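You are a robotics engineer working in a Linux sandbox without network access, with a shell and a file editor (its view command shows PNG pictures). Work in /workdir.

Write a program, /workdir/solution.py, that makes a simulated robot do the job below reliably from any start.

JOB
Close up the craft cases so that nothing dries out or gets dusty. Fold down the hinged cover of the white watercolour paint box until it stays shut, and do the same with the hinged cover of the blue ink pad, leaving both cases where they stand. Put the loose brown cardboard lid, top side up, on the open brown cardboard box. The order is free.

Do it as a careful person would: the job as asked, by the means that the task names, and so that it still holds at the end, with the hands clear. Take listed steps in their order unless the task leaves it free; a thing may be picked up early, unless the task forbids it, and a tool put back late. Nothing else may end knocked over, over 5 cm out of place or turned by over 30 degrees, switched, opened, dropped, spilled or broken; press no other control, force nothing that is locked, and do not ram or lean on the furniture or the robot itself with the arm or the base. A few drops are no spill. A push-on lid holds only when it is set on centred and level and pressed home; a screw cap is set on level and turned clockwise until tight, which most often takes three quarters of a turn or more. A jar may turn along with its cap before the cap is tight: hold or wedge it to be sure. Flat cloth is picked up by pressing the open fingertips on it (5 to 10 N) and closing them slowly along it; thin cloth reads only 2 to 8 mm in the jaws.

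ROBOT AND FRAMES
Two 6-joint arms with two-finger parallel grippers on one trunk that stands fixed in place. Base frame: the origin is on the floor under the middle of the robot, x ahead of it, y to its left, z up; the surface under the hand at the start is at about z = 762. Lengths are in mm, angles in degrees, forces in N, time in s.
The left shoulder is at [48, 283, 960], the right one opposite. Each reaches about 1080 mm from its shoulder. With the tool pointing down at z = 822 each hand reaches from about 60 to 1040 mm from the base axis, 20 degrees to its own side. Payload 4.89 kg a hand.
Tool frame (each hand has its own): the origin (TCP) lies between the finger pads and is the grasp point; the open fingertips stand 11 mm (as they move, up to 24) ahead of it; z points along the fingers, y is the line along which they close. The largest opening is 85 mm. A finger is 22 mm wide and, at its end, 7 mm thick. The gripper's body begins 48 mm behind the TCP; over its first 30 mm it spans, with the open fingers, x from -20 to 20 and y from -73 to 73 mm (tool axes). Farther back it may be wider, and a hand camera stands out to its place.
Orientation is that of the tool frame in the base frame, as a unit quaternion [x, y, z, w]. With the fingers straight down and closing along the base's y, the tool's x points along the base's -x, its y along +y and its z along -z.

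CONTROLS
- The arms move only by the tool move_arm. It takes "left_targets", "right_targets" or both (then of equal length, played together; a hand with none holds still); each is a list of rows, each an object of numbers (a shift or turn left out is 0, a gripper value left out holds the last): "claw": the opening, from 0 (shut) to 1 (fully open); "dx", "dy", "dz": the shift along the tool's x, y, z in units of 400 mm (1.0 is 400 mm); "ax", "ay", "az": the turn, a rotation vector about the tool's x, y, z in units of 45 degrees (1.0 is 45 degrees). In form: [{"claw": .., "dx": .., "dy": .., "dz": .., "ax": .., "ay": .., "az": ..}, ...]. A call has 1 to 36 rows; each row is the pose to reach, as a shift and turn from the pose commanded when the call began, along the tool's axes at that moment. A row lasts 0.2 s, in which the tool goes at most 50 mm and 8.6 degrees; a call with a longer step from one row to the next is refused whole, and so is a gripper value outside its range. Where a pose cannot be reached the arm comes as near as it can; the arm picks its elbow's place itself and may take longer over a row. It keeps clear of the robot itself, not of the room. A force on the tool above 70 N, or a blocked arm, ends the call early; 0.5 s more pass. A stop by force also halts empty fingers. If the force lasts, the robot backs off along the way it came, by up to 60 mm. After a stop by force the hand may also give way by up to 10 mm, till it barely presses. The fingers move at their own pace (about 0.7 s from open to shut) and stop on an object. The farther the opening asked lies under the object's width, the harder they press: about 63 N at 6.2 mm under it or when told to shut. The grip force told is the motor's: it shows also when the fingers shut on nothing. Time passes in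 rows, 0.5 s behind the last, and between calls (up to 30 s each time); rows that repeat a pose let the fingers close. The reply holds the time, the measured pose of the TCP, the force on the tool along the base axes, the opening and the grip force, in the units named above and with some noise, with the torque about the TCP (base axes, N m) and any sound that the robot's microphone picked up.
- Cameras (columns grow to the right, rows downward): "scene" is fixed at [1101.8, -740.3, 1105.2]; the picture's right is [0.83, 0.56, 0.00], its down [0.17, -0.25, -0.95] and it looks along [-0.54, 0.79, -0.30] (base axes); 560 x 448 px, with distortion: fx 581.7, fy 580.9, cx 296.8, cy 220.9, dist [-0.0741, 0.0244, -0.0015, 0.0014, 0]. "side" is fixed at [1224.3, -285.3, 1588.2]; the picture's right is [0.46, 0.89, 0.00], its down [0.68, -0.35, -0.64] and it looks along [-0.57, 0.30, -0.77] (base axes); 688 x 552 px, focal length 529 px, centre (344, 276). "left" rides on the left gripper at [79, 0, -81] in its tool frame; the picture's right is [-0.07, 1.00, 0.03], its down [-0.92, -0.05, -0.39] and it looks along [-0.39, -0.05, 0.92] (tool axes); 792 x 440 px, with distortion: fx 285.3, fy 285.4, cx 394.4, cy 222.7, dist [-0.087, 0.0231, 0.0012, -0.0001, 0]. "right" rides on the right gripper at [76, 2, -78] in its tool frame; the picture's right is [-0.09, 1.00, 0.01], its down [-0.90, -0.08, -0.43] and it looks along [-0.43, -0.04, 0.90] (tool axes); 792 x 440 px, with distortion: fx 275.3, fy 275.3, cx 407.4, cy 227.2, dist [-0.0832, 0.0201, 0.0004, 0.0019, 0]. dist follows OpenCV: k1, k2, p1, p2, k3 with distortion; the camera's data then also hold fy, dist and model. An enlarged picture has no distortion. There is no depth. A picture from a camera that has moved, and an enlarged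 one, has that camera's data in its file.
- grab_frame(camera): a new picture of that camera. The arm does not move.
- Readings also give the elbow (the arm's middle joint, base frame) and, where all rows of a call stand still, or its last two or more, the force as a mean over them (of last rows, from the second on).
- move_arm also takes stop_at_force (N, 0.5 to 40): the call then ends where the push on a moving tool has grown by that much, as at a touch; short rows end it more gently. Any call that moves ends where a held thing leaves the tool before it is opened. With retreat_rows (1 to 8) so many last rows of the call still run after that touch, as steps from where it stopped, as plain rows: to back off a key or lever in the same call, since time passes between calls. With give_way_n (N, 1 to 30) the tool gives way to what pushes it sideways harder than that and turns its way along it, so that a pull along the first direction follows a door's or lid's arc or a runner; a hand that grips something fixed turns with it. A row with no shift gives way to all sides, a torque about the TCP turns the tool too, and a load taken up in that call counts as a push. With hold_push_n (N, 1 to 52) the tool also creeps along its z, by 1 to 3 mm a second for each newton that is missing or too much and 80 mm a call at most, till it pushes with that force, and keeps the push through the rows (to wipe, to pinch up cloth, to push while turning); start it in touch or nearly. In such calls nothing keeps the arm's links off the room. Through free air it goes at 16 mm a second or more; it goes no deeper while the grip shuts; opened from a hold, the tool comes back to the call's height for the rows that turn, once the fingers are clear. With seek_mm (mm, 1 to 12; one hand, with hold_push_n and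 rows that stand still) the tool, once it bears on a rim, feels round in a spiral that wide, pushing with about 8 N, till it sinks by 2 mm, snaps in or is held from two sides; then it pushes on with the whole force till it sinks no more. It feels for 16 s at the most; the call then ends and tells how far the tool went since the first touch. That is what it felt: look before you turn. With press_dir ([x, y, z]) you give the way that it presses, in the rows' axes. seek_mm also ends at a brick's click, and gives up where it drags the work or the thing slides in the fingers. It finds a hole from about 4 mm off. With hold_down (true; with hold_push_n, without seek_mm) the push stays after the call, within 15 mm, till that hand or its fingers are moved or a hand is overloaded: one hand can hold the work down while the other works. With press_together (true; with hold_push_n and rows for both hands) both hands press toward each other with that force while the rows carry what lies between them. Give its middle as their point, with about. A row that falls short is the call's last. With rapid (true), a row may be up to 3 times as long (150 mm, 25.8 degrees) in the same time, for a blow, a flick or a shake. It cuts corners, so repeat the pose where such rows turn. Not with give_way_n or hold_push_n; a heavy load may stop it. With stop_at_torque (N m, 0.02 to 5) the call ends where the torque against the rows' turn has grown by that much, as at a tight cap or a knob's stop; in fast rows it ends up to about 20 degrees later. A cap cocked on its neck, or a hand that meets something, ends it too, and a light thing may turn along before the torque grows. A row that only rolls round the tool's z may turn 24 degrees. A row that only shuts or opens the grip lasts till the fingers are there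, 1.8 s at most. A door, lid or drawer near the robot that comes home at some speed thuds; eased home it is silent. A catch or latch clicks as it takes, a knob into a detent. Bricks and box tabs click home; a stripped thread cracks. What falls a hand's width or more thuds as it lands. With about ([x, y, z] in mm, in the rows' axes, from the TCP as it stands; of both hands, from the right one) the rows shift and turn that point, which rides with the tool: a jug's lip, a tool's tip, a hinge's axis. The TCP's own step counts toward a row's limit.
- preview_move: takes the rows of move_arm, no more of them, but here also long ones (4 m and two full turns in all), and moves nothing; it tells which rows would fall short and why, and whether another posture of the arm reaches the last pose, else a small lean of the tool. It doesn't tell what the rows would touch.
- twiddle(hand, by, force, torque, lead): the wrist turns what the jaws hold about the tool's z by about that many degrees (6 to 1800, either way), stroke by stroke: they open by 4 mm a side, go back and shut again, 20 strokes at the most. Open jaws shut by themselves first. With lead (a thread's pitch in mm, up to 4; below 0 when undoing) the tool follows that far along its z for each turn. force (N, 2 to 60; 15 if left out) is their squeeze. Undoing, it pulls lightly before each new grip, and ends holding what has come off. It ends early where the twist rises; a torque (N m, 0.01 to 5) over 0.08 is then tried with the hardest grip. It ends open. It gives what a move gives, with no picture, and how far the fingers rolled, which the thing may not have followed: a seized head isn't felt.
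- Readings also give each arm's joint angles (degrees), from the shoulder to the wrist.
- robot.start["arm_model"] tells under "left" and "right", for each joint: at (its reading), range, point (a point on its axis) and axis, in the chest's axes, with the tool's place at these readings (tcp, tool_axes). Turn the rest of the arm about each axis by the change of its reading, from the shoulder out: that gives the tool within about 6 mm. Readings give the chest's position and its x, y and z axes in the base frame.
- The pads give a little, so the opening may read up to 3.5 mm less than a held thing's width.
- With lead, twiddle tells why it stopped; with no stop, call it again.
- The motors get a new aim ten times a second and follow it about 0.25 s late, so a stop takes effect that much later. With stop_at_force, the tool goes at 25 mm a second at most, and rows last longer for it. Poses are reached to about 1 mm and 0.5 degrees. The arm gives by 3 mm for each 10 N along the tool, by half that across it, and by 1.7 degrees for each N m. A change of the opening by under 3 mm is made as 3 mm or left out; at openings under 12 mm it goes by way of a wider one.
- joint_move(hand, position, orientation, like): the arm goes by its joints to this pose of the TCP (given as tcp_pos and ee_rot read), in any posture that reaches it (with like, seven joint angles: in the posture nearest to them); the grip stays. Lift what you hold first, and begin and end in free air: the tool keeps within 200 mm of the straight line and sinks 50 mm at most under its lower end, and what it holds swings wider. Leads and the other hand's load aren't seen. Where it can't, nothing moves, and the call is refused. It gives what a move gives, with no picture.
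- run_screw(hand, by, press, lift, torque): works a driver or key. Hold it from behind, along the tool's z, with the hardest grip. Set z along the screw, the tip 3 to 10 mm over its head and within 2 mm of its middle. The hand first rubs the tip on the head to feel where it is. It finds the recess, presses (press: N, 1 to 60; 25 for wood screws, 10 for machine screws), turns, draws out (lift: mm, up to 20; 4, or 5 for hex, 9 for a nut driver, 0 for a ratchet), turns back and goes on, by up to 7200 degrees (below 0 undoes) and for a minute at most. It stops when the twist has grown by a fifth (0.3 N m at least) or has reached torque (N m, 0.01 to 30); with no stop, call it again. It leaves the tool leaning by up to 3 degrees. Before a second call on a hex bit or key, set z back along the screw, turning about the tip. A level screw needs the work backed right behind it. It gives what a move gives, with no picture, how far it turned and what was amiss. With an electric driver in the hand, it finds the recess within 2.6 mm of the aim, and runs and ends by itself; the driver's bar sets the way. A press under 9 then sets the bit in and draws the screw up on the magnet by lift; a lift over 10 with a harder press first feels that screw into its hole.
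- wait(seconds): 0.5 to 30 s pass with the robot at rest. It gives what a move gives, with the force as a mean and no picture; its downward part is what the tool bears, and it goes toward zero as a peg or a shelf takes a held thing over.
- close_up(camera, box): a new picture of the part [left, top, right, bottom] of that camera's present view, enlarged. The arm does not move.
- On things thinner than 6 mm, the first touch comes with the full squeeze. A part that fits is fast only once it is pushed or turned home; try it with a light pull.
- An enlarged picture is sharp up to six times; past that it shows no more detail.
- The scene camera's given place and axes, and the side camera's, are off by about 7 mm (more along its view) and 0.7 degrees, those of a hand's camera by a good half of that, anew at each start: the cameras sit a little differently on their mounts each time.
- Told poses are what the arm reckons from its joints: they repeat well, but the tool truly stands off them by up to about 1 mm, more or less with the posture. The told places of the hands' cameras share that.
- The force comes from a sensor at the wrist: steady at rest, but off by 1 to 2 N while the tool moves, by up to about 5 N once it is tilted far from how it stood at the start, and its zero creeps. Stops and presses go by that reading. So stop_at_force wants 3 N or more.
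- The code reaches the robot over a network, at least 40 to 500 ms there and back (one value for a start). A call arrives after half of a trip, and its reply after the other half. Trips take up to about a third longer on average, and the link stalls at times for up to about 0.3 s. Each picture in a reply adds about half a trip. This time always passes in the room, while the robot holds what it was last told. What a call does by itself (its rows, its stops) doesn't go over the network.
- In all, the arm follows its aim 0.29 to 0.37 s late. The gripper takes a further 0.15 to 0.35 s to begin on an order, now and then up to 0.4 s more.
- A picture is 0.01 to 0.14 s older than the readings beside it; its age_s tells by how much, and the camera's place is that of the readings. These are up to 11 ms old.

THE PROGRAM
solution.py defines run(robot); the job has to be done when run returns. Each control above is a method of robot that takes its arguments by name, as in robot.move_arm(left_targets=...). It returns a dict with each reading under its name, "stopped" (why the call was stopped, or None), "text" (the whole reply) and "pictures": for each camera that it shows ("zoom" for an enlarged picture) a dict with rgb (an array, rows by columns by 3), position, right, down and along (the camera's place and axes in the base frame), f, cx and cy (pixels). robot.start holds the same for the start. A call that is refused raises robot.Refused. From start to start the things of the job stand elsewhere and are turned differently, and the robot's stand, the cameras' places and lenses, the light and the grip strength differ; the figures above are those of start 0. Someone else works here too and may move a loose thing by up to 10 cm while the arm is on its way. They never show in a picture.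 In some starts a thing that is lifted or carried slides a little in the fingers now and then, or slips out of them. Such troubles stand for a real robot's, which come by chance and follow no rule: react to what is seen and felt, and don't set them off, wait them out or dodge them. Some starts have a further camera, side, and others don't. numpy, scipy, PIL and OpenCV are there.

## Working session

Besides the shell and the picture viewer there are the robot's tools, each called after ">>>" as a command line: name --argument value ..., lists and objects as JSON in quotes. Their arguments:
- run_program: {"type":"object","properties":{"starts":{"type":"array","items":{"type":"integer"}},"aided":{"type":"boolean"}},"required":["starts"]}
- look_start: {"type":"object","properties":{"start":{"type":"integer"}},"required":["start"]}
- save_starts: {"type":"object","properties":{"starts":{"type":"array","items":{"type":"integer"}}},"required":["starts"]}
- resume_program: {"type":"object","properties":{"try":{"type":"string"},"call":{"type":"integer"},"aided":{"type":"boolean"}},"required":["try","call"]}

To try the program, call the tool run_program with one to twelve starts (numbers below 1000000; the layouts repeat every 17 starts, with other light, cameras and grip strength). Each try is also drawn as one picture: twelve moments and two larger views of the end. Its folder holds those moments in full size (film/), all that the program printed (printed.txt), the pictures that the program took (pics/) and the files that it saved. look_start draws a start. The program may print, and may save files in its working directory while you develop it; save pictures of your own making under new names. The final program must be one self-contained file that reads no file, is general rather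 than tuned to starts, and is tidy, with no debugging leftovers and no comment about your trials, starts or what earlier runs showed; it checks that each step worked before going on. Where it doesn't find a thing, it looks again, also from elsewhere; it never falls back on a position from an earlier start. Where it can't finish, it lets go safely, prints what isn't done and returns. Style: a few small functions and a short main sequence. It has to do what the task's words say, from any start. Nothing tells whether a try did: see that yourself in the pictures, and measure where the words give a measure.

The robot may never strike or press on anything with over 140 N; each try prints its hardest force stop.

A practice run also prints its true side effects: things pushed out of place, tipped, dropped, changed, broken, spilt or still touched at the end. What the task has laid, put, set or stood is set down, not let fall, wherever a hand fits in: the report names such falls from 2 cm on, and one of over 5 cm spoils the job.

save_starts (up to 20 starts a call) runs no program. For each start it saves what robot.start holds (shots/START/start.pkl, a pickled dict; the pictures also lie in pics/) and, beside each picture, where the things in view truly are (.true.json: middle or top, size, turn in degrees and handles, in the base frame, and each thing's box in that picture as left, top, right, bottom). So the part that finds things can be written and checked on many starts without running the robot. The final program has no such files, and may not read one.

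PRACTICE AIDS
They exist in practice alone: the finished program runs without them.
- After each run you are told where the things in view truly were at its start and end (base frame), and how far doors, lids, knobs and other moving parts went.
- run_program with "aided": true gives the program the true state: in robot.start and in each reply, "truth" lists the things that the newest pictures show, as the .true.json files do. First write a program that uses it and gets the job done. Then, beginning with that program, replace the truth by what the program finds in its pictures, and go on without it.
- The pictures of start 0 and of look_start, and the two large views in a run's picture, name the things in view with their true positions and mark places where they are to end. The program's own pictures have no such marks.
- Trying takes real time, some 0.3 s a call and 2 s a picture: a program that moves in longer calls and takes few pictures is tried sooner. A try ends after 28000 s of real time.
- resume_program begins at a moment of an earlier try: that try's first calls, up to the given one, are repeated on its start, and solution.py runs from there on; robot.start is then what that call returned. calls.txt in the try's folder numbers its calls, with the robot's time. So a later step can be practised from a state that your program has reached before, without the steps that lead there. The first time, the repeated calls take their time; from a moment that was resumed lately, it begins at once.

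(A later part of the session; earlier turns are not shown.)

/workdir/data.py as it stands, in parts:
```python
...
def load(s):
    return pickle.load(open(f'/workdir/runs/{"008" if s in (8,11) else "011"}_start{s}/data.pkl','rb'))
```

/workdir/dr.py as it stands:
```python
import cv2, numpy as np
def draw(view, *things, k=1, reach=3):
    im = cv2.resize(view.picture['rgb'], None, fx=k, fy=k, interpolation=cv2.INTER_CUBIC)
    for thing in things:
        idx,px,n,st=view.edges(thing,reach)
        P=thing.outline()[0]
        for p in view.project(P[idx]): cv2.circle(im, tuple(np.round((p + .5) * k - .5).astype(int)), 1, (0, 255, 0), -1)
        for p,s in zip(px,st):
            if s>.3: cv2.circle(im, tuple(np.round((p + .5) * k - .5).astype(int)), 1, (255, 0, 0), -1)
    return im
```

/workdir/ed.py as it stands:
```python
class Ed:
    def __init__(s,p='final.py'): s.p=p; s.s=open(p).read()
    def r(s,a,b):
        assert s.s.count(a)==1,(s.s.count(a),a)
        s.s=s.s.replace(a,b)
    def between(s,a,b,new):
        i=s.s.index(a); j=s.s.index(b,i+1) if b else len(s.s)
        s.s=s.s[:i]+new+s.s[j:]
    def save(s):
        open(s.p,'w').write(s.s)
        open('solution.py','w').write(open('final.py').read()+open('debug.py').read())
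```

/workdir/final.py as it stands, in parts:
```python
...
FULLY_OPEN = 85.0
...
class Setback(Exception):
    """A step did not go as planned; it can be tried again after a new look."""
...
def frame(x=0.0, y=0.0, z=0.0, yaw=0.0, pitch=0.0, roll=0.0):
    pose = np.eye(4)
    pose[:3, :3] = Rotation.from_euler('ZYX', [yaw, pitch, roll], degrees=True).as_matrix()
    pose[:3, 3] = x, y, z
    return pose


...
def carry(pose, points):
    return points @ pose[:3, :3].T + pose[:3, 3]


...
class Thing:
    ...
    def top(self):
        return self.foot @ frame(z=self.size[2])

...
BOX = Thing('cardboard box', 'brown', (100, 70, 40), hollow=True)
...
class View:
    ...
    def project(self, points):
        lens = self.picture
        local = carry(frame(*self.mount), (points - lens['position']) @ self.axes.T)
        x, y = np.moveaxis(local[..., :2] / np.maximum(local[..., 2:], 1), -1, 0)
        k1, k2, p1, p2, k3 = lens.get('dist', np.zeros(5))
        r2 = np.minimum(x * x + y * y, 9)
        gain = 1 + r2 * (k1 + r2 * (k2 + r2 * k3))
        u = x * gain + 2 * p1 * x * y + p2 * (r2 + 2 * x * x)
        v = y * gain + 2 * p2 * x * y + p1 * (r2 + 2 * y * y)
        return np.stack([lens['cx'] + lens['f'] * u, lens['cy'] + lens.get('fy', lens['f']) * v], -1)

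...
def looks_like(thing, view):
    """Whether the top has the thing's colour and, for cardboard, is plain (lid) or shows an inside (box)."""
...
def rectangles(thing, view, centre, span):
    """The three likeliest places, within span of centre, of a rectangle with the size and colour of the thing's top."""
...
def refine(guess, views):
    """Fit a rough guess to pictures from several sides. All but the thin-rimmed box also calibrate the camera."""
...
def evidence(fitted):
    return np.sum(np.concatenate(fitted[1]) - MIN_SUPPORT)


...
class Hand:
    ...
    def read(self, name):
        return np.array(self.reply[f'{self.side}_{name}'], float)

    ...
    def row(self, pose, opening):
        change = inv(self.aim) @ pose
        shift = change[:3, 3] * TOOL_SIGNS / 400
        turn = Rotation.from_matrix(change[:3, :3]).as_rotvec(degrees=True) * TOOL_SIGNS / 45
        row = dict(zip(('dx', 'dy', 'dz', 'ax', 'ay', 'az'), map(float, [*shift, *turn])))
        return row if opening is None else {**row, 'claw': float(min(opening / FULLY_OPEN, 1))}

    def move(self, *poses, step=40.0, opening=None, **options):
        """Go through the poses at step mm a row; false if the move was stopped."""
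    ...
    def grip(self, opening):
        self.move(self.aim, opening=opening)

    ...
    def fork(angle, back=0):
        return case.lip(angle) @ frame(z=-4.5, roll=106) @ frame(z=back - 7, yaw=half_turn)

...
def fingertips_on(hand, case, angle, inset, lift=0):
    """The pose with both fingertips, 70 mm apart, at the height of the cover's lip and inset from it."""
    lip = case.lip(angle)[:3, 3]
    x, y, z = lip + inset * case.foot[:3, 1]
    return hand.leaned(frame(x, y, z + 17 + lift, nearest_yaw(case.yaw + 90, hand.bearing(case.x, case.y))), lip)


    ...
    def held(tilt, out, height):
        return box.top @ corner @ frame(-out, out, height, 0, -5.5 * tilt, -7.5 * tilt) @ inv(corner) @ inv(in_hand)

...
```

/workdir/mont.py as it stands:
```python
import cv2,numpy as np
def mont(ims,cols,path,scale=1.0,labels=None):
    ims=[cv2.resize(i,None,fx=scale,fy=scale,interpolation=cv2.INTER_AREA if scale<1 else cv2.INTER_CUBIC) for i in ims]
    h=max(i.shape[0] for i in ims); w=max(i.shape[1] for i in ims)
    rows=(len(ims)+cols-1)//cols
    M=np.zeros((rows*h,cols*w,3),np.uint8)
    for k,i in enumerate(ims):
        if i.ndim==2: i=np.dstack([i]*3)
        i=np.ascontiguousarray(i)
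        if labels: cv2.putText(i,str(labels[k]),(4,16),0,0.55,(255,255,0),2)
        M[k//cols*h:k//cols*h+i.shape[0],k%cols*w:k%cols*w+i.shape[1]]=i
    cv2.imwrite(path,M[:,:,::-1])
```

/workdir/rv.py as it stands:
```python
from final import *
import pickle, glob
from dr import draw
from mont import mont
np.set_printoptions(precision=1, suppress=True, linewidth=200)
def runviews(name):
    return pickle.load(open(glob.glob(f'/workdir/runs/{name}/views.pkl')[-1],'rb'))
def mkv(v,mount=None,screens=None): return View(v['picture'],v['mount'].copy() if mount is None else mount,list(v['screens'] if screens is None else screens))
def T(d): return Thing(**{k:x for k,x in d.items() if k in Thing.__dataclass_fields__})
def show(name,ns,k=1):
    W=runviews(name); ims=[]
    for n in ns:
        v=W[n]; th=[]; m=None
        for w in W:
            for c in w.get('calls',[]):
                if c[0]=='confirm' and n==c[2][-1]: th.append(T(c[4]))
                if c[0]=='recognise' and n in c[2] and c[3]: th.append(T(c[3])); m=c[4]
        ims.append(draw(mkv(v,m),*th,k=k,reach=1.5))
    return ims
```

View /workdir/runs/025_start11/film.png

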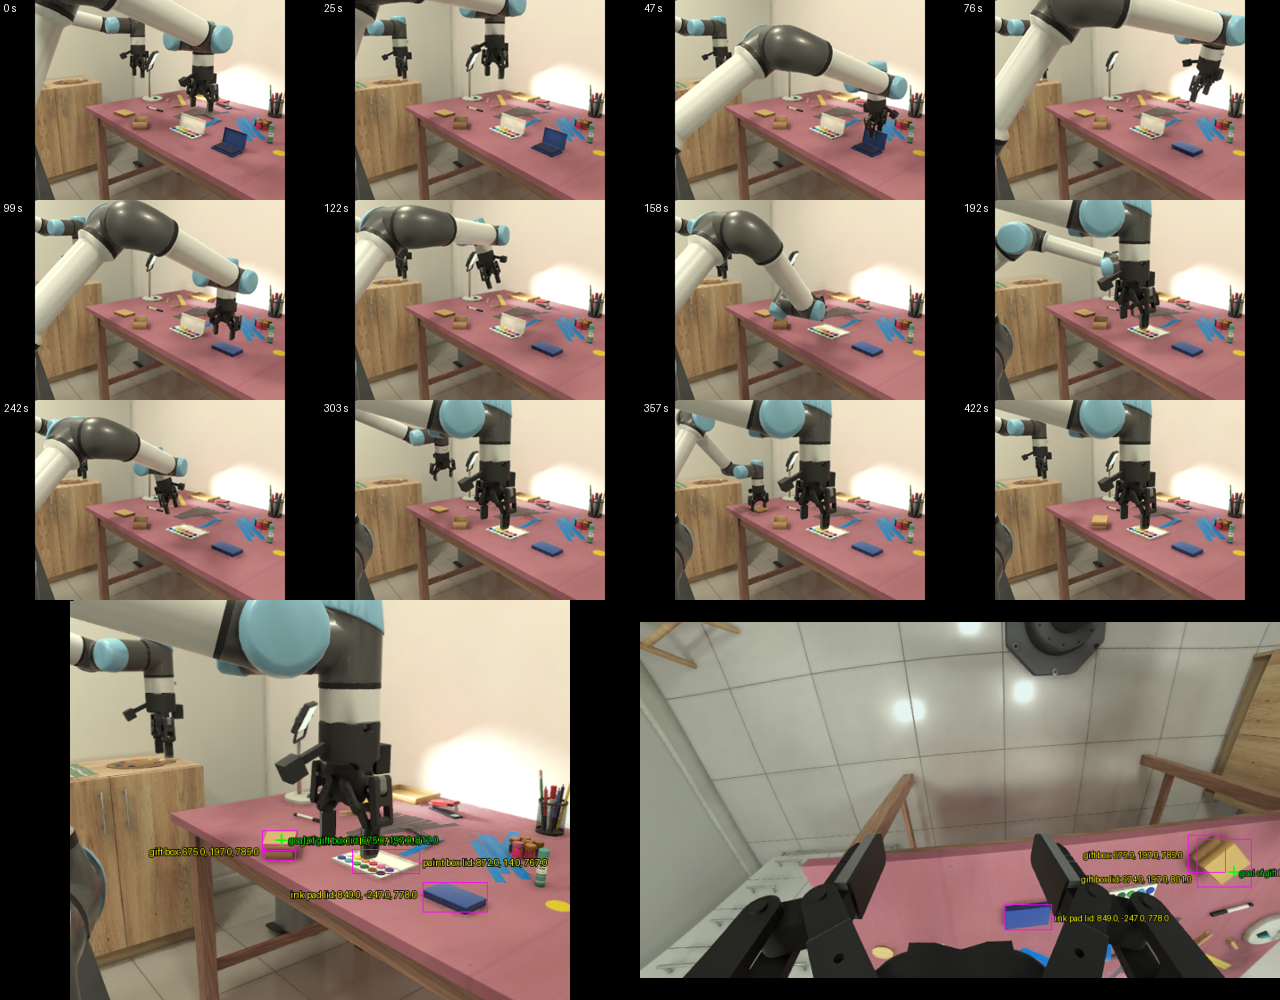

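```bash
cd /workdir && ls runs/025_start11/film; python -c "
from PIL import Image
im=Image.open('runs/025_start11/film.png').crop((100,790,600,930)).resize((1500,420),Image.LANCZOS); im.save('v/a.png')"; cat shots/11/pics/*scene.true.json 2>/dev/null | head -c 1500
```

```text
00_0s.png
01_25s.png
02_47s.png
03_76s.png
04_99s.png
05_122s.png
06_158s.png
07_192s.png
08_242s.png
09_303s.png
10_357s.png
11_422s.png
{"time_s": 0.0, "things": [{"name": "gift box lid", "centre": [690.0, 427.0, 773.0], "size": [108.0, 78.0, 16.0], "yaw": 103.0, "tilt": 0, "foot_top_z": [765.0, 781.0], "box": [177, 244, 224, 264]}, {"name": "gift box", "centre": [677.0, 197.0, 785.0], "size": [100.0, 70.0, 40.0], "yaw": 57.0, "tilt": 0, "foot_top_z": [765.0, 805.0], "box": [219, 260, 253, 290]}, {"name": "ink pad lid", "centre": [895.0, -242.0, 808.0], "handles": [[900.0, -241.0, 843.0]], "moves": "turns", "axis": [-0.11, 0.99, 0.0], "pivot": [883.0, -243.0, 773.0], "now": 100.2, "shut_open": [0.0, 180.0], "box": [419, 283, 477, 338]}, {"name": "paint box lid", "centre": [865.0, 7.0, 805.0], "handles": [[870.0, 7.0, 839.0]], "moves": "turns", "axis": [-0.11, 0.99, 0.0], "pivot": [854.0, 5.0, 773.0], "now": 100.5, "shut_open": [0.0, 180.0], "box": [323, 253, 384, 301]}, {"name": "ink pad", "centre": [848.0, -247.0, 772.0], "size": [110.0, 74.0, 14.0], "yaw": -84.0, "tilt": 0, "foot_top_z": [765.0, 779.0], "box": [394, 318, 466, 353]}, {"name": "paint box", "centre": [821.0, 2.0, 770.0], "size": [167.0, 70.0, 11.0], "yaw": -84.0, "tilt": 0, "foot_top_z": [765.0, 776.0], "box": [301, 281, 375, 314]}, {"name": "pen cap", "centre": [906.0, 369.0, 771.0], "size": [13.0, 15.0, 36.0], "yaw": -165.0, "tilt": 90, "foot_top_z": [761.0, 781.0], "box": [275, 244, 287, 251]}, {"name": "felt pen", "centre":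 [892.0, 421.0, 771.0], "size": [12.0, 12.0, 125.0], "yaw": -165.0, "tilt": 90, "foot_top_z": [762.0, 780.0], "box": [
```

View /workdir/v/a.png

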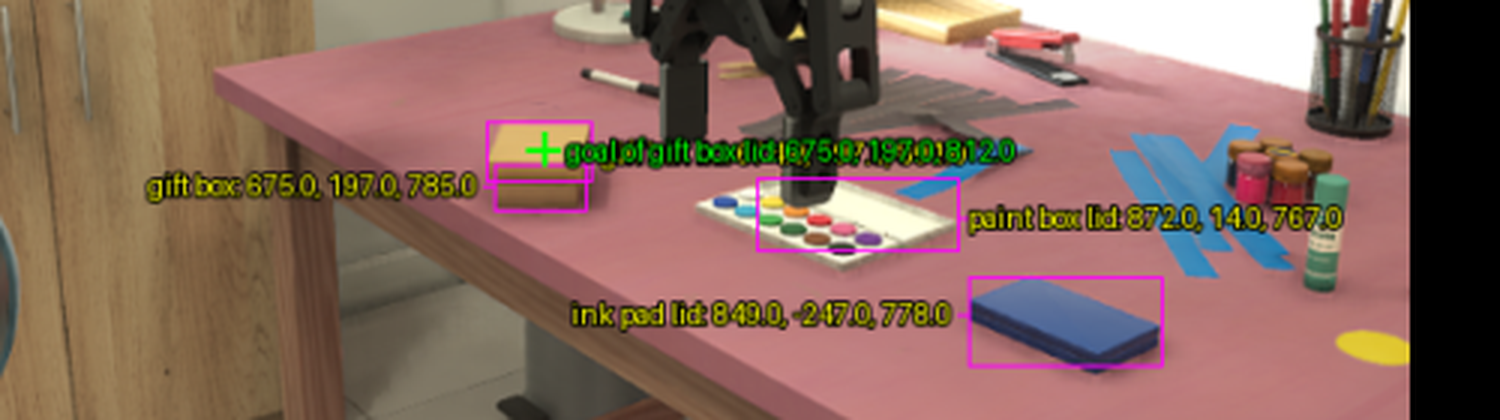

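```bash
cd /workdir && cat > t20.py <<'E'
from rv import *
W=runviews('025_start14')
box=replace(BOX,x=551,y=238,z=755,yaw=14)
mont([draw(mkv(W[n]),box,k=1,reach=1.5) for n in (2,3,35,41)],2,'v/a.png',1)
for n in (1,2,3,35,36,41):
    v=mkv(W[n])
    print(n,[(round(float(s),2),round(p.x),round(p.y),p.yaw,looks_like(p,v)) for s,p in rectangles(BOX,v,v.picture['position']+[130,0,0],290)])
E
OMP_NUM_THREADS=1 python t20.py
```

```text
1 [(0.58, 744, 5, np.float64(10.0), np.True_), (0.55, 718, 57, np.float64(-90.0), np.True_), (0.45, 744, 81, np.float64(10.0), np.True_)]
2 [(0.41, 736, 101, np.float64(5.0), False), (0.39, 716, 53, np.float64(-85.0), np.True_), (0.32, 570, 253, np.float64(-70.0), np.True_)]
3 [(0.84, 640, 598, np.float64(65.0), np.False_), (0.39, 560, 248, np.float64(20.0), np.True_), (0.28, 864, 476, np.float64(10.0), np.True_)]
35 [(0.29, 565, 252, np.float64(-80.0), np.True_), (0.22, 567, 216, np.float64(-85.0), np.True_), (0.22, 717, 34, np.float64(-85.0), False)]
36 [(0.85, 635, 593, np.float64(65.0), np.False_), (0.34, 557, 241, np.float64(20.0), np.True_), (0.29, 861, 471, np.float64(10.0), np.True_)]
41 [(0.83, 628, 582, np.float64(65.0), np.False_), (0.78, 550, 240, np.float64(15.0), np.True_), (0.44, 702, 54, np.float64(-90.0), np.False_)]
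```

View /workdir/v/a.png

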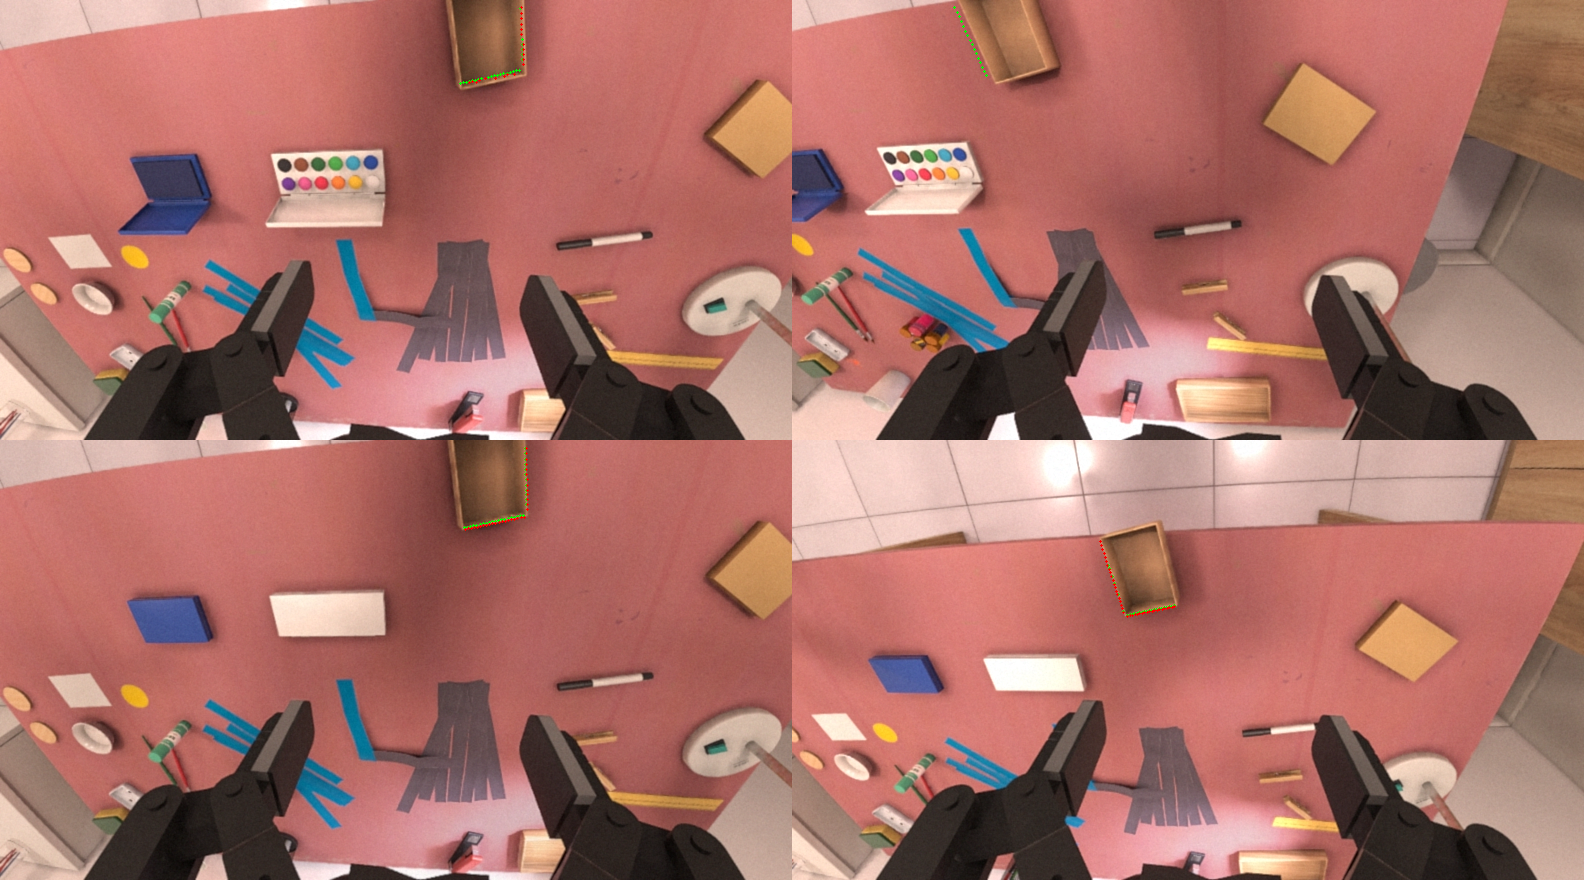

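```bash
cd /workdir && cp final.py final_025.py && cat > e1.py <<'E'
from ed import Ed
e=Ed()
e.r("LOOKOUTS = [(660, -400), (660, -120), (650, 170), (650, 470)]\nMORE_LOOKOUTS = [(780, -260), (540, -160), (600, -560), (780, 40), (540, 320), (600, 600), (760, 320)]",
"LOOKOUTS = [(660, -400), (590, -170), (670, 30), (590, 250), (650, 480)]\nMORE_LOOKOUTS = [(780, -260), (540, -50), (570, -520), (780, 40), (540, 400), (600, 620), (760, 320)]")
e.between("def frame(","def carry(",'''def frame(x=0.0, y=0.0, z=0.0, yaw=0.0, pitch=0.0, roll=0.0, order='ZYX'):
    pose = np.eye(4)
    pose[:3, :3] = Rotation.from_euler(order, [yaw, pitch, roll], degrees=True).as_matrix()
    pose[:3, 3] = x, y, z
    return pose


def numbers(pose, order='ZYX'):
    """The arguments of frame() that give this pose."""
    return np.r_[pose[:3, 3], Rotation.from_matrix(pose[:3, :3]).as_euler(order, degrees=True)]


def between(start, end, step):
    """Even steps from one pose to another. Leaning about the base's axes keeps the wrist on a straight line."""
    start, end = numbers(start, 'zyx'), numbers(end, 'zyx')
    count = max(norm((end - start)[:3]) / step, norm((end - start)[3:], 1) / min(step, 8))
    return [frame(*values, 'zyx') for values in np.linspace(start, end, int(count) + 2)[1:]]


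''')
e.between("    def move(self","    def grip(self",'''    def move(self, *poses, step=40.0, opening=None, **options):
        """Go through the poses at step mm a row; false if the move was stopped or fell short."""
        path = [pose for start, end in zip((self.aim, *poses), poses) for pose in between(start, end, step)]
        for first in range(0, len(path), 36):
            part = path[first:first + 36]
            rows = [self.row(pose, opening) for pose in part]
            self.reply = self.robot.move_arm(**{f'{self.side}_targets': rows}, **options)
            pressing = abs(self.read('contact_force')[2]) > 4
            error = np.zeros(6) if pressing else numbers(inv(part[-1]) @ self.pose)
            if self.reply['stopped'] or norm(error) > 8:
                self.aim = self.pose
                return False
            # Rows count from the commanded pose, which is not told: keep the estimate of it near the readings.
            self.aim = part[-1] @ frame(*(error if norm(error) > 3 else error / 4))
        return True

    def go(self, *poses, **options):
        """A move that the next step depends on."""
        if not self.move(*poses, **options):
            raise Setback('the hand met resistance, lost its hold or could not reach')

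    def ease(self, *poses, step=4.0, force=4.0):
        """Move slowly where nothing should resist."""
        self.go(*poses, step=step, stop_at_force=force)

''')
e.r("    hand.move(*above, opening=45)","    hand.go(*above, opening=45)")
e.r("    hand.move(fork(60, 50), step=10)","    hand.go(fork(60, 50), step=10)")
e.r("    hand.move(fingertips_on(hand, case, angles[0], 22, 30), opening=70)","    hand.go(fingertips_on(hand, case, angles[0], 22, 30), opening=70)")
e.r("    hand.move(fingertips_on(hand, case, case.cover, 6, 30), opening=70)","    hand.go(fingertips_on(hand, case, case.cover, 6, 30), opening=70)")
e.r("    hand.move(lid.top @ frame(z=70), opening=FULLY_OPEN)","    hand.go(lid.top @ frame(z=70), opening=FULLY_OPEN)")
e.r("    hand.move(held(1, 4, 5), step=8)","    hand.go(held(1, 4, 5), step=8)")
e.r("held(0, -2, -6), step=2, force=3)","held(0, -2, -6), step=2)")
e.r("""    lifted = frame(z=max(box.top[2, 3] + 7 - lid.z, 20)) @ hand.aim
    if not (hand.move(lifted, step=10) and hand.move(box.top @ frame(x=35, z=7) @ inv(in_hand), step=25)):
        raise Setback('the lid slipped out of the fingers')
""","""    hand.go(frame(z=max(box.top[2, 3] + 7 - lid.z, 20)) @ hand.aim, step=10)
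    hand.go(box.top @ frame(x=35, z=7) @ inv(in_hand), step=25)
""")
e.r("(0, 125), (180, 100)\n","(0, 125), (0, 180), (180, 100), (180, 180)\n")
e.save()
E
python e1.py && cat > t21.py <<'E'
from rv import *
import sys,time
for d in sorted(glob.glob('runs/02[45]_*')):
    W=runviews(d.split('/')[1]); out=[]
    for w in W:
        for c in w.get('calls',[]):
            if c[0]=='recognise' and c[1]['hinged']:
                m=np.zeros(6); vs=[mkv(W[n],m) for n in c[2]]; place=T(c[1])
                postures = (0, 2), (0, 50), (0, 75), (0, 100), (0, 125), (180, 100),(0, 180), (180, 180)
                fs=[refine(replace(place, yaw=place.yaw + turn, cover=cover, all_edges=True),vs) for turn, cover in postures]
                ev=[round(evidence(f)) for f in fs]
                out.append((c[3] and round(c[3]['cover']), max(ev[:6]), max(ev[6:]), round(fs[int(np.argmax(ev))][0].cover)))
    print(d,out,flush=True)
E
OMP_NUM_THREADS=1 python t21.py
```

```text
runs/024_start1 [(102, 156, 18, 102), (3, 109, 9, 1), (0, 112, 10, -1), (101, 134, 29, 101), (4, 124, 4, 3), (0, 114, 8, 0)]
runs/024_start2 [(102, 183, 25, 102), (3, 130, -5, 2), (-1, 114, 42, 0), (101, 150, 26, 101), (4, 126, 5, 3), (0, 113, 23, 0)]
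runs/024_start4 [(102, 150, 22, 102), (4, 108, 3, 2), (0, 110, 5, -1), (102, 125, 11, 102), (4, 107, -2, 3), (0, 108, 5, 0)]
runs/024_start8 [(102, 160, 34, 102), (4, 111, 9, 1), (-1, 111, 12, -1), (101, 126, 15, 101), (4, 120, 5, 3), (0, 110, 19, 0)]
runs/025_start10 [(102, 141, 16, 102), (4, 103, 4, 2), (0, 107, 5, -1), (101, 127, 5, 101), (4, 126, -9, 3), (0, 111, -5, 0)]
runs/025_start11 [(102, 161, 16, 102), (3, 129, -3, 2), (-1, 112, -3, 0), (101, 143, 25, 101), (0, 68, 142, 178), (-1, 89, 149, 177)]
runs/025_start12 [(102, 167, 30, 102), (5, 134, -5, 3), (-1, 115, -6, 0), (101, 117, 13, 101), (5, 124, -5, 4), (0, 108, -6, 0)]
runs/025_start13 [(102, 173, 33, 101), (4, 92, 4, 1), (-1, 107, 8, -2), (101, 144, 19, 101), (5, 121, -5, 4), (0, 111, 4, 0)]
runs/025_start14 [(102, 147, 23, 102), (3, 105, 4, 1), (0, 107, 4, -1), (101, 130, 28, 101), (4, 130, -2, 3), (0, 113, 54, 0)]
runs/025_start15 [(102, 167, 29, 102), (5, 73, 1, -6), (0, 116, 2, 0), (101, 147, 19, 101), (4, 111, -1, 3), (0, 115, 29, 0)]
runs/025_start16 [(102, 162, 19, 102), (4, 70, -9, -6), (-1, 117, -6, -1), (102, 137, 13, 102), (3, 123, -5, 3), (0, 135, 26, 0)]
runs/025_start9 [(102, 163, 18, 102), (4, 128, 2, 3), (-1, 113, 22, -1), (101, 127, 5, 101), (4, 128, -3, 3), (0, 111, -2, 0)]
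```

>>> save_starts --starts '[700001,700102,700203,700304,700405,700506,700607,700708,700809,700910,701011,701112,701213,701314,701415,701516,701617,701718,701819,701920]'

```text
shots/700001: start.pkl, pics/000_scene.true.json, pics/000_right.true.json, pics/000_left.true.json, pics/000_side.true.json
shots/700102: start.pkl, pics/000_scene.true.json, pics/000_right.true.json, pics/000_left.true.json, pics/000_side.true.json
shots/700203: start.pkl, pics/000_scene.true.json, pics/000_right.true.json, pics/000_left.true.json, pics/000_side.true.json
shots/700304: start.pkl, pics/000_scene.true.json, pics/000_right.true.json, pics/000_left.true.json, pics/000_side.true.json
shots/700405: start.pkl, pics/000_scene.true.json, pics/000_right.true.json, pics/000_left.true.json, pics/000_side.true.json
shots/700506: start.pkl, pics/000_scene.true.json, pics/000_right.true.json, pics/000_left.true.json, pics/000_side.true.json
shots/700607: start.pkl, pics/000_scene.true.json, pics/000_right.true.json, pics/000_left.true.json, pics/000_side.true.json
shots/700708: start.pkl, pics/000_scene.true.json, pics/000_right.true.json, pics/000_left.true.json, pics/000_side.true.json
shots/700809: start.pkl, pics/000_scene.true.json, pics/000_right.true.json, pics/000_left.true.json, pics/000_side.true.json
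shots/700910: start.pkl, pics/000_scene.true.json, pics/000_right.true.json, pics/000_left.true.json, pics/000_side.true.json
shots/701011: start.pkl, pics/000_scene.true.json, pics/000_right.true.json, pics/000_left.true.json, pics/000_side.true.json
shots/701112: start.pkl, pics/000_scene.true.json, pics/000_right.true.json, pics/000_left.true.json, pics/000_side.true.json
shots/701213: start.pkl, pics/000_scene.true.json, pics/000_right.true.json, pics/000_left.true.json, pics/000_side.true.json
shots/701314: start.pkl, pics/000_scene.true.json, pics/000_right.true.json, pics/000_left.true.json, pics/000_side.true.json
shots/701415: start.pkl, pics/000_scene.true.json, pics/000_right.true.json, pics/000_left.true.json, pics/000_side.true.json
shots/701516: start.pkl, pics/000_scene.true.json, pics/000_right.true.json, pics/000_left.true.json, pics/000_side.true.json
shots/701617: start.pkl, pics/000_scene.true.json, pics/000_right.true.json, pics/000_left.true.json, pics/000_side.true.json
shots/701718: start.pkl, pics/000_scene.true.json, pics/000_right.true.json, pics/000_left.true.json, pics/000_side.true.json
shots/701819: start.pkl, pics/000_scene.true.json, pics/000_right.true.json, pics/000_left.true.json, pics/000_side.true.json
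shots/701920: start.pkl, pics/000_scene.true.json, pics/000_right.true.json, pics/000_left.true.json, pics/000_side.true.json
```

>>> save_starts --starts '[40001,40002,40003,40004,40005,40006,40007,40008,40009,40010,40011,40012,40013,40014,40015,40016,40017,40018,40019,40020]'

```text
shots/40001: start.pkl, pics/000_scene.true.json, pics/000_right.true.json, pics/000_left.true.json, pics/000_side.true.json
shots/40002: start.pkl, pics/000_scene.true.json, pics/000_right.true.json, pics/000_left.true.json, pics/000_side.true.json
shots/40003: start.pkl, pics/000_scene.true.json, pics/000_right.true.json, pics/000_left.true.json, pics/000_side.true.json
shots/40004: start.pkl, pics/000_scene.true.json, pics/000_right.true.json, pics/000_left.true.json, pics/000_side.true.json
shots/40005: start.pkl, pics/000_scene.true.json, pics/000_right.true.json, pics/000_left.true.json, pics/000_side.true.json
shots/40006: start.pkl, pics/000_scene.true.json, pics/000_right.true.json, pics/000_left.true.json, pics/000_side.true.json
shots/40007: start.pkl, pics/000_scene.true.json, pics/000_right.true.json, pics/000_left.true.json, pics/000_side.true.json
shots/40008: start.pkl, pics/000_scene.true.json, pics/000_right.true.json, pics/000_left.true.json, pics/000_side.true.json
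shots/40009: start.pkl, pics/000_scene.true.json, pics/000_right.true.json, pics/000_left.true.json, pics/000_side.true.json
shots/40010: start.pkl, pics/000_scene.true.json, pics/000_right.true.json, pics/000_left.true.json, pics/000_side.true.json
shots/40011: start.pkl, pics/000_scene.true.json, pics/000_right.true.json, pics/000_left.true.json, pics/000_side.true.json
shots/40012: start.pkl, pics/000_scene.true.json, pics/000_right.true.json, pics/000_left.true.json, pics/000_side.true.json
shots/40013: start.pkl, pics/000_scene.true.json, pics/000_right.true.json, pics/000_left.true.json, pics/000_side.true.json
shots/40014: start.pkl, pics/000_scene.true.json, pics/000_right.true.json, pics/000_left.true.json, pics/000_side.true.json
shots/40015: start.pkl, pics/000_scene.true.json, pics/000_right.true.json, pics/000_left.true.json, pics/000_side.true.json
shots/40016: start.pkl, pics/000_scene.true.json, pics/000_right.true.json, pics/000_left.true.json, pics/000_side.true.json
shots/40017: start.pkl, pics/000_scene.true.json, pics/000_right.true.json, pics/000_left.true.json, pics/000_side.true.json
shots/40018: start.pkl, pics/000_scene.true.json, pics/000_right.true.json, pics/000_left.true.json, pics/000_side.true.json
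shots/40019: start.pkl, pics/000_scene.true.json, pics/000_right.true.json, pics/000_left.true.json, pics/000_side.true.json
shots/40020: start.pkl, pics/000_scene.true.json, pics/000_right.true.json, pics/000_left.true.json, pics/000_side.true.json
```

```bash
cd /workdir && cat > t22.py <<'E'
import json,glob
rows=[]
for d in glob.glob('shots/*'):
    n=int(d.split('/')[1]); th={}
    for f in glob.glob(d+'/pics/*.true.json'):
        for t in json.load(open(f))['things']: th[t['name']]=t
    g=lambda k,f: f(th[k]) if k in th else None
    c=lambda t: '%d,%d,%d/%d'%(*t['centre'],t['yaw'])
    rows.append((n%17,n,g('ink pad lid',lambda t:t['now']),g('paint box lid',lambda t:t['now']),g('ink pad',c),g('paint box',c),g('gift box lid',c),g('gift box lid',lambda t:(t['tilt'],t['size'][0])),g('gift box',c)))
for r in sorted(rows): print(*r)
E
python t22.py
```

```text
0 0 100.2 100.5 786,-364,769/-95 806,-115,768/-95 810,427,770/-83 (0, 108.0) 818,57,782/-8
0 17 100.2 100.5 786,-364,769/-95 806,-115,768/-95 810,427,770/-83 (0, 108.0) 818,57,782/-8
0 40001 100.2 100.5 786,-364,769/-95 806,-115,768/-95 810,427,770/-83 (0, 108.0) 818,57,782/-8
0 40018 100.2 100.5 786,-364,769/-95 806,-115,768/-95 810,427,770/-83 (0, 108.0) 818,57,782/-8
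0 700910 100.2 100.5 786,-364,769/-95 None 810,427,770/-83 (0, 108.0) 818,57,782/-8
1 1 100.2 100.4 826,-252,775/-85 803,-3,774/-85 810,596,776/-128 (0, 108.0) 714,382,788/-125
1 18 100.2 100.4 826,-252,775/-85 None 810,596,776/-128 (0, 108.0) 714,382,788/-125
1 40002 100.2 100.4 826,-252,775/-85 803,-3,774/-85 810,596,776/-128 (0, 108.0) 714,382,788/-125
1 40019 100.2 100.4 826,-252,775/-85 803,-3,774/-85 810,596,776/-128 (0, 108.0) 714,382,788/-125
1 700809 100.2 100.4 826,-252,775/-85 803,-3,774/-85 810,596,776/-128 (0, 108.0) 714,382,788/-125
2 2 100.2 100.2 804,-280,776/-85 783,-30,774/-85 704,306,777/-85 (0, 108.0) 647,-20,789/-177
2 19 100.2 100.2 804,-280,776/-85 783,-30,774/-85 704,306,777/-85 (0, 108.0) 647,-20,789/-177
2 40003 100.2 100.2 804,-280,776/-85 783,-30,774/-85 704,306,777/-85 (0, 108.0) 647,-20,789/-177
2 40020 100.2 100.2 804,-280,776/-85 783,-30,774/-85 704,306,777/-85 (0, 108.0) 647,-20,789/-177
2 700708 100.2 100.2 804,-280,776/-85 783,-30,774/-85 704,306,777/-85 (0, 108.0) 647,-20,789/-177
3 3 100.2 100.8 775,-346,766/-92 785,-96,765/-92 804,513,768/-127 (0, 108.0) 634,218,780/57
3 40004 100.2 100.8 775,-346,766/-92 785,-97,765/-92 804,513,768/-127 (0, 108.0) 634,218,780/57
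3 700607 100.2 100.8 775,-346,766/-92 785,-97,765/-92 804,513,768/-127 (0, 108.0) 634,218,780/57
4 4 100.2 101.2 766,-333,763/-91 772,-83,762/-91 802,303,764/9 (0, 108.0) 780,129,776/-160
4 40005 100.2 101.2 766,-333,763/-91 772,-83,762/-91 802,302,764/9 (0, 108.0) 780,129,776/-160
4 700506 100.2 101.2 766,-333,763/-91 772,-83,762/-91 802,303,764/9 (0, 108.0) 780,129,776/-160
5 5 100.2 100.2 750,-326,774/-89 744,-76,772/-89 631,419,775/3 (0, 108.0) 741,208,787/82
5 1008 100.2 100.2 750,-326,774/-89 744,-76,772/-89 631,419,775/3 (0, 108.0) 741,208,787/82
5 40006 100.2 100.2 750,-326,774/-89 744,-77,772/-89 631,419,775/3 (0, 108.0) 741,207,787/82
5 700405 100.2 100.2 750,-326,774/-89 744,-76,772/-89 631,419,775/3 (0, 108.0) 741,208,787/82
6 6 100.2 100.6 763,-239,773/-88 753,11,772/-88 744,450,774/-176 (0, 108.0) 609,86,786/-110
6 40007 100.2 100.6 763,-239,773/-88 753,11,772/-88 744,450,774/-176 (0, 108.0) 609,86,786/-110
6 700304 100.2 100.6 763,-239,773/-88 753,11,772/-88 744,450,774/-176 (0, 108.0) 609,86,786/-110
7 7 100.2 100.5 785,-197,763/-83 754,51,762/-83 586,379,764/-62 (0, 108.0) 639,82,776/87
7 40008 100.2 100.5 785,-197,763/-83 754,51,762/-83 586,379,764/-62 (0, 108.0) 639,82,776/87
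7 500011 100.2 100.5 785,-197,763/-83 754,51,762/-83 586,379,764/-62 (0, 108.0) 639,82,776/87
7 700203 100.2 100.5 785,-197,763/-83 754,52,762/-83 586,379,764/-62 (0, 108.0) 639,82,776/87
7 701920 100.2 100.5 785,-197,763/-83 754,51,762/-83 586,379,764/-62 (0, 108.0) 639,82,776/87
8 8 100.2 100.4 839,-241,765/-85 819,8,764/-85 814,330,766/23 (0, 108.0) 749,430,778/-178
8 25 100.2 100.4 839,-241,765/-85 819,8,764/-85 814,330,766/23 (0, 108.0) 749,430,778/-178
8 40009 100.2 100.4 839,-241,765/-85 819,8,764/-85 814,330,766/23 (0, 108.0) 749,430,778/-178
8 700102 100.2 100.4 839,-241,765/-85 819,8,764/-85 814,330,766/23 (0, 108.0) 749,430,778/-178
8 701819 100.2 100.4 839,-241,765/-85 None 814,330,766/23 (0, 108.0) 749,430,778/-178
9 9 100.2 100.5 729,-383,767/-94 748,-134,766/-94 733,422,768/2 (0, 108.0) 804,106,780/-16
9 40010 100.2 100.5 729,-383,767/-94 748,-134,766/-94 733,422,768/2 (0, 108.0) 804,106,780/-16
9 700001 100.2 100.5 729,-383,767/-94 748,-134,766/-94 733,422,768/2 (0, 108.0) 804,106,780/-16
9 701718 100.2 100.5 729,-383,767/-94 748,-134,766/-94 733,422,768/2 (0, 108.0) 804,106,780/-16
10 10 100.2 100.2 747,-353,773/-96 772,-104,771/-96 721,344,774/-67 (0, 108.0) 735,178,786/-104
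10 40011 100.2 100.2 747,-353,773/-96 772,-104,771/-96 721,344,774/-67 (0, 108.0) 735,178,786/-104
10 701617 100.2 100.2 747,-353,773/-96 772,-104,771/-96 721,344,774/-67 (0, 108.0) 735,178,786/-104
11 11 100.2 100.5 848,-247,772/-84 821,2,770/-84 690,427,773/103 (0, 108.0) 677,197,785/57
11 28 100.2 100.5 848,-247,772/-84 821,2,770/-84 690,427,773/103 (0, 108.0) 677,197,785/57
11 40012 100.2 100.5 848,-247,772/-84 821,2,770/-84 690,427,773/103 (0, 108.0) 677,197,785/57
11 701516 100.2 100.5 848,-247,772/-84 821,2,770/-84 690,427,773/103 (0, 108.0) 677,197,785/57
12 12 100.2 100.3 727,-369,763/-93 738,-119,762/-93 699,158,764/152 (0, 108.0) 612,-79,776/27
12 40013 100.2 100.3 727,-369,763/-93 738,-119,762/-93 699,158,764/152 (0, 108.0) 612,-79,776/27
12 701415 100.2 100.3 727,-369,763/-93 738,-119,762/-93 699,158,764/152 (0, 108.0) 612,-79,776/27
13 13 100.2 100.2 806,-277,760/-89 803,-27,759/-89 749,541,761/-47 (0, 108.0) 751,304,773/52
13 40014 100.2 100.2 806,-277,760/-89 803,-27,759/-89 749,541,761/-47 (0, 108.0) 751,304,773/52
13 701314 100.2 100.2 806,-277,760/-89 803,-27,759/-89 749,541,761/-47 (0, 108.0) 751,304,773/52
14 14 100.2 100.2 748,-198,762/-86 729,51,760/-86 640,603,763/-117 (0, 108.0) 551,238,775/-166
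14 31 100.2 100.2 748,-198,762/-86 729,51,760/-86 640,603,763/-117 (0, 108.0) 551,238,775/-166
14 40015 100.2 100.2 748,-198,762/-86 729,51,760/-86 640,603,763/-117 (0, 108.0) 551,238,775/-166
14 701213 100.2 100.2 748,-198,762/-86 729,51,760/-86 640,603,763/-117 (0, 108.0) 551,238,775/-166
15 15 100.2 100.3 745,-342,776/-93 757,-93,774/-93 793,414,777/85 (0, 108.0) 665,72,789/-62
15 40016 100.2 100.3 745,-342,776/-93 757,-93,774/-93 793,414,777/85 (0, 108.0) 665,72,789/-62
15 701112 100.2 100.3 745,-342,776/-93 757,-93,774/-93 793,414,777/85 (0, 108.0) 665,72,789/-62
16 16 100.2 101.4 693,-366,773/-95 716,-117,772/-95 768,294,774/-52 (0, 108.0) 715,80,786/137
16 40017 100.2 101.4 693,-366,773/-95 716,-117,772/-95 768,294,774/-52 (0, 108.0) 715,80,786/137
16 701011 100.2 101.4 693,-366,773/-95 716,-117,772/-95 768,294,774/-52 (0, 108.0) 715,80,786/137
```

```bash
cd /workdir && ls; python - <<'E'
import pickle, numpy as np
np.set_printoptions(precision=2, suppress=True, linewidth=200)
s=pickle.load(open('shots/0/start.pkl','rb'))
print([k for k in s]); 
for side in ('left','right'):
    m=s['arm_model'][side]
    for k,v in m.items(): print(side,k,np.array(v).round(2).tolist())
E
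cat kin.py 2>/dev/null | head -60
```

```text
aid.py
base.py
bench.pkl
bench.py
bench2.py
collect.py
data.py
debug.py
dr.py
e1.py
ed.py
final.py
final_025.py
head.py
lib2.py
mkbench.py
mont.py
pics
presstest.py
presstest2.py
runs
rv.py
shots
sm.py
solution.py
start0
t1.py
t2.py
t20.py
t21.py
t22.py
t3.py
t4.py
t5.py
t6.py
t7.py
t8.py
truth.py
v
vis.py
vt.py
['stopped', 'text', 'time', 'left_tcp_pos', 'left_ee_rot', 'left_contact_force', 'left_moment', 'left_opening', 'left_finger_force', 'left_joint angles', 'left_elbow', 'right_tcp_pos', 'right_ee_rot', 'right_contact_force', 'right_moment', 'right_opening', 'right_finger_force', 'right_joint angles', 'right_elbow', 'chest position', 'chest axes', 'pictures', 'arm_model']
left at [4.99, 16.27, 0.0, 87.41, 103.79, 90.02, 4.98]
left range [[-170.0, 170.0], [-95.0, 112.0], [0.0, 0.0], [2.0, 164.0], [-66.0, 273.0], [-170.0, 170.0], [-175.0, 175.0]]
left point [[60.0, 420.0, 0.0], [48.0, 282.5, 0.0], [48.0, 282.5, 0.0], [178.0, 402.7, 408.0], [557.5, 369.6, 315.2], [546.4, 243.0, 315.2], [646.2, 234.4, 215.4]]
left axis [[0.0, 0.0, -1.0], [0.09, 1.0, 0.0], [0.0, 0.0, 0.0], [0.09, 1.0, 0.0], [-0.09, -1.0, 0.0], [1.0, -0.09, 0.0], [-0.0, -0.0, 1.0]]Traceback (most recent call last):
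  File "<stdin>", line 7, in <module>
numpy._core._exceptions._UFuncOutputCastingError: Cannot cast ufunc 'multiply' output from dtype('float64') to dtype('bool') with casting rule 'same_kind'
```

```bash
cd /workdir && python - <<'E'
import pickle, numpy as np
s=pickle.load(open('shots/0/start.pkl','rb'))
for side in ('left','right'):
    m=s['arm_model'][side]
    for k,v in m.items(): print(side,k,v)
E
```

```text
left at [4.99, 16.27, 0.0, 87.41, 103.79, 90.02, 4.98]
left range [[-170.0, 170.0], [-95.0, 112.0], [0.0, 0.0], [2.0, 164.0], [-66.0, 273.0], [-170.0, 170.0], [-175.0, 175.0]]
left point [[60.0, 420.0, 0.0], [48.0, 282.5, 0.0], [48.0, 282.5, 0.0], [178.0, 402.7, 408.0], [557.5, 369.6, 315.2], [546.4, 243.0, 315.2], [646.2, 234.4, 215.4]]
left axis [[0.0, 0.0, -1.0], [0.0869, 0.9962, 0.0], [0.0, 0.0, 0.0], [0.0869, 0.9962, 0.0], [-0.0869, -0.9962, 0.0], [0.9962, -0.0869, 0.0017], [-0.0017, -0.0002, 1.0]]
left slides [False, False, False, False, False, False, False]
left tcp [646.5, 234.4, 73.3]
left tool_axes [[-1.0, 0.0002, -0.0017], [0.0002, 1.0, 0.0002], [0.0017, 0.0002, -1.0]]
right at [-9.87, 7.08, 0.0, 92.98, 100.2, 89.86, -9.66]
right range [[-170.0, 170.0], [-95.0, 112.0], [0.0, 0.0], [2.0, 164.0], [-66.0, 273.0], [-170.0, 170.0], [-175.0, 175.0]]
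right point [[60.0, -420.0, 0.0], [83.7, -284.0, 0.0], [83.7, -284.0, 0.0], [112.8, -422.1, 421.8], [493.1, -488.2, 353.3], [514.8, -363.1, 353.3], [613.6, -380.0, 253.6]]
right axis [[0.0, 0.0, 1.0], [0.1714, 0.9852, 0.0], [0.0, 0.0, 0.0], [0.1714, 0.9852, 0.0], [-0.1714, -0.9852, 0.0], [-0.9852, 0.1714, -0.0025], [0.0029, 0.0019, -1.0]]
right slides [False, False, False, False, False, False, False]
right tcp [614.1, -379.8, 111.5]
right tool_axes [[-1.0, 0.0036, -0.0029], [0.0036, 1.0, 0.0019], [0.0029, 0.0019, -1.0]]
```

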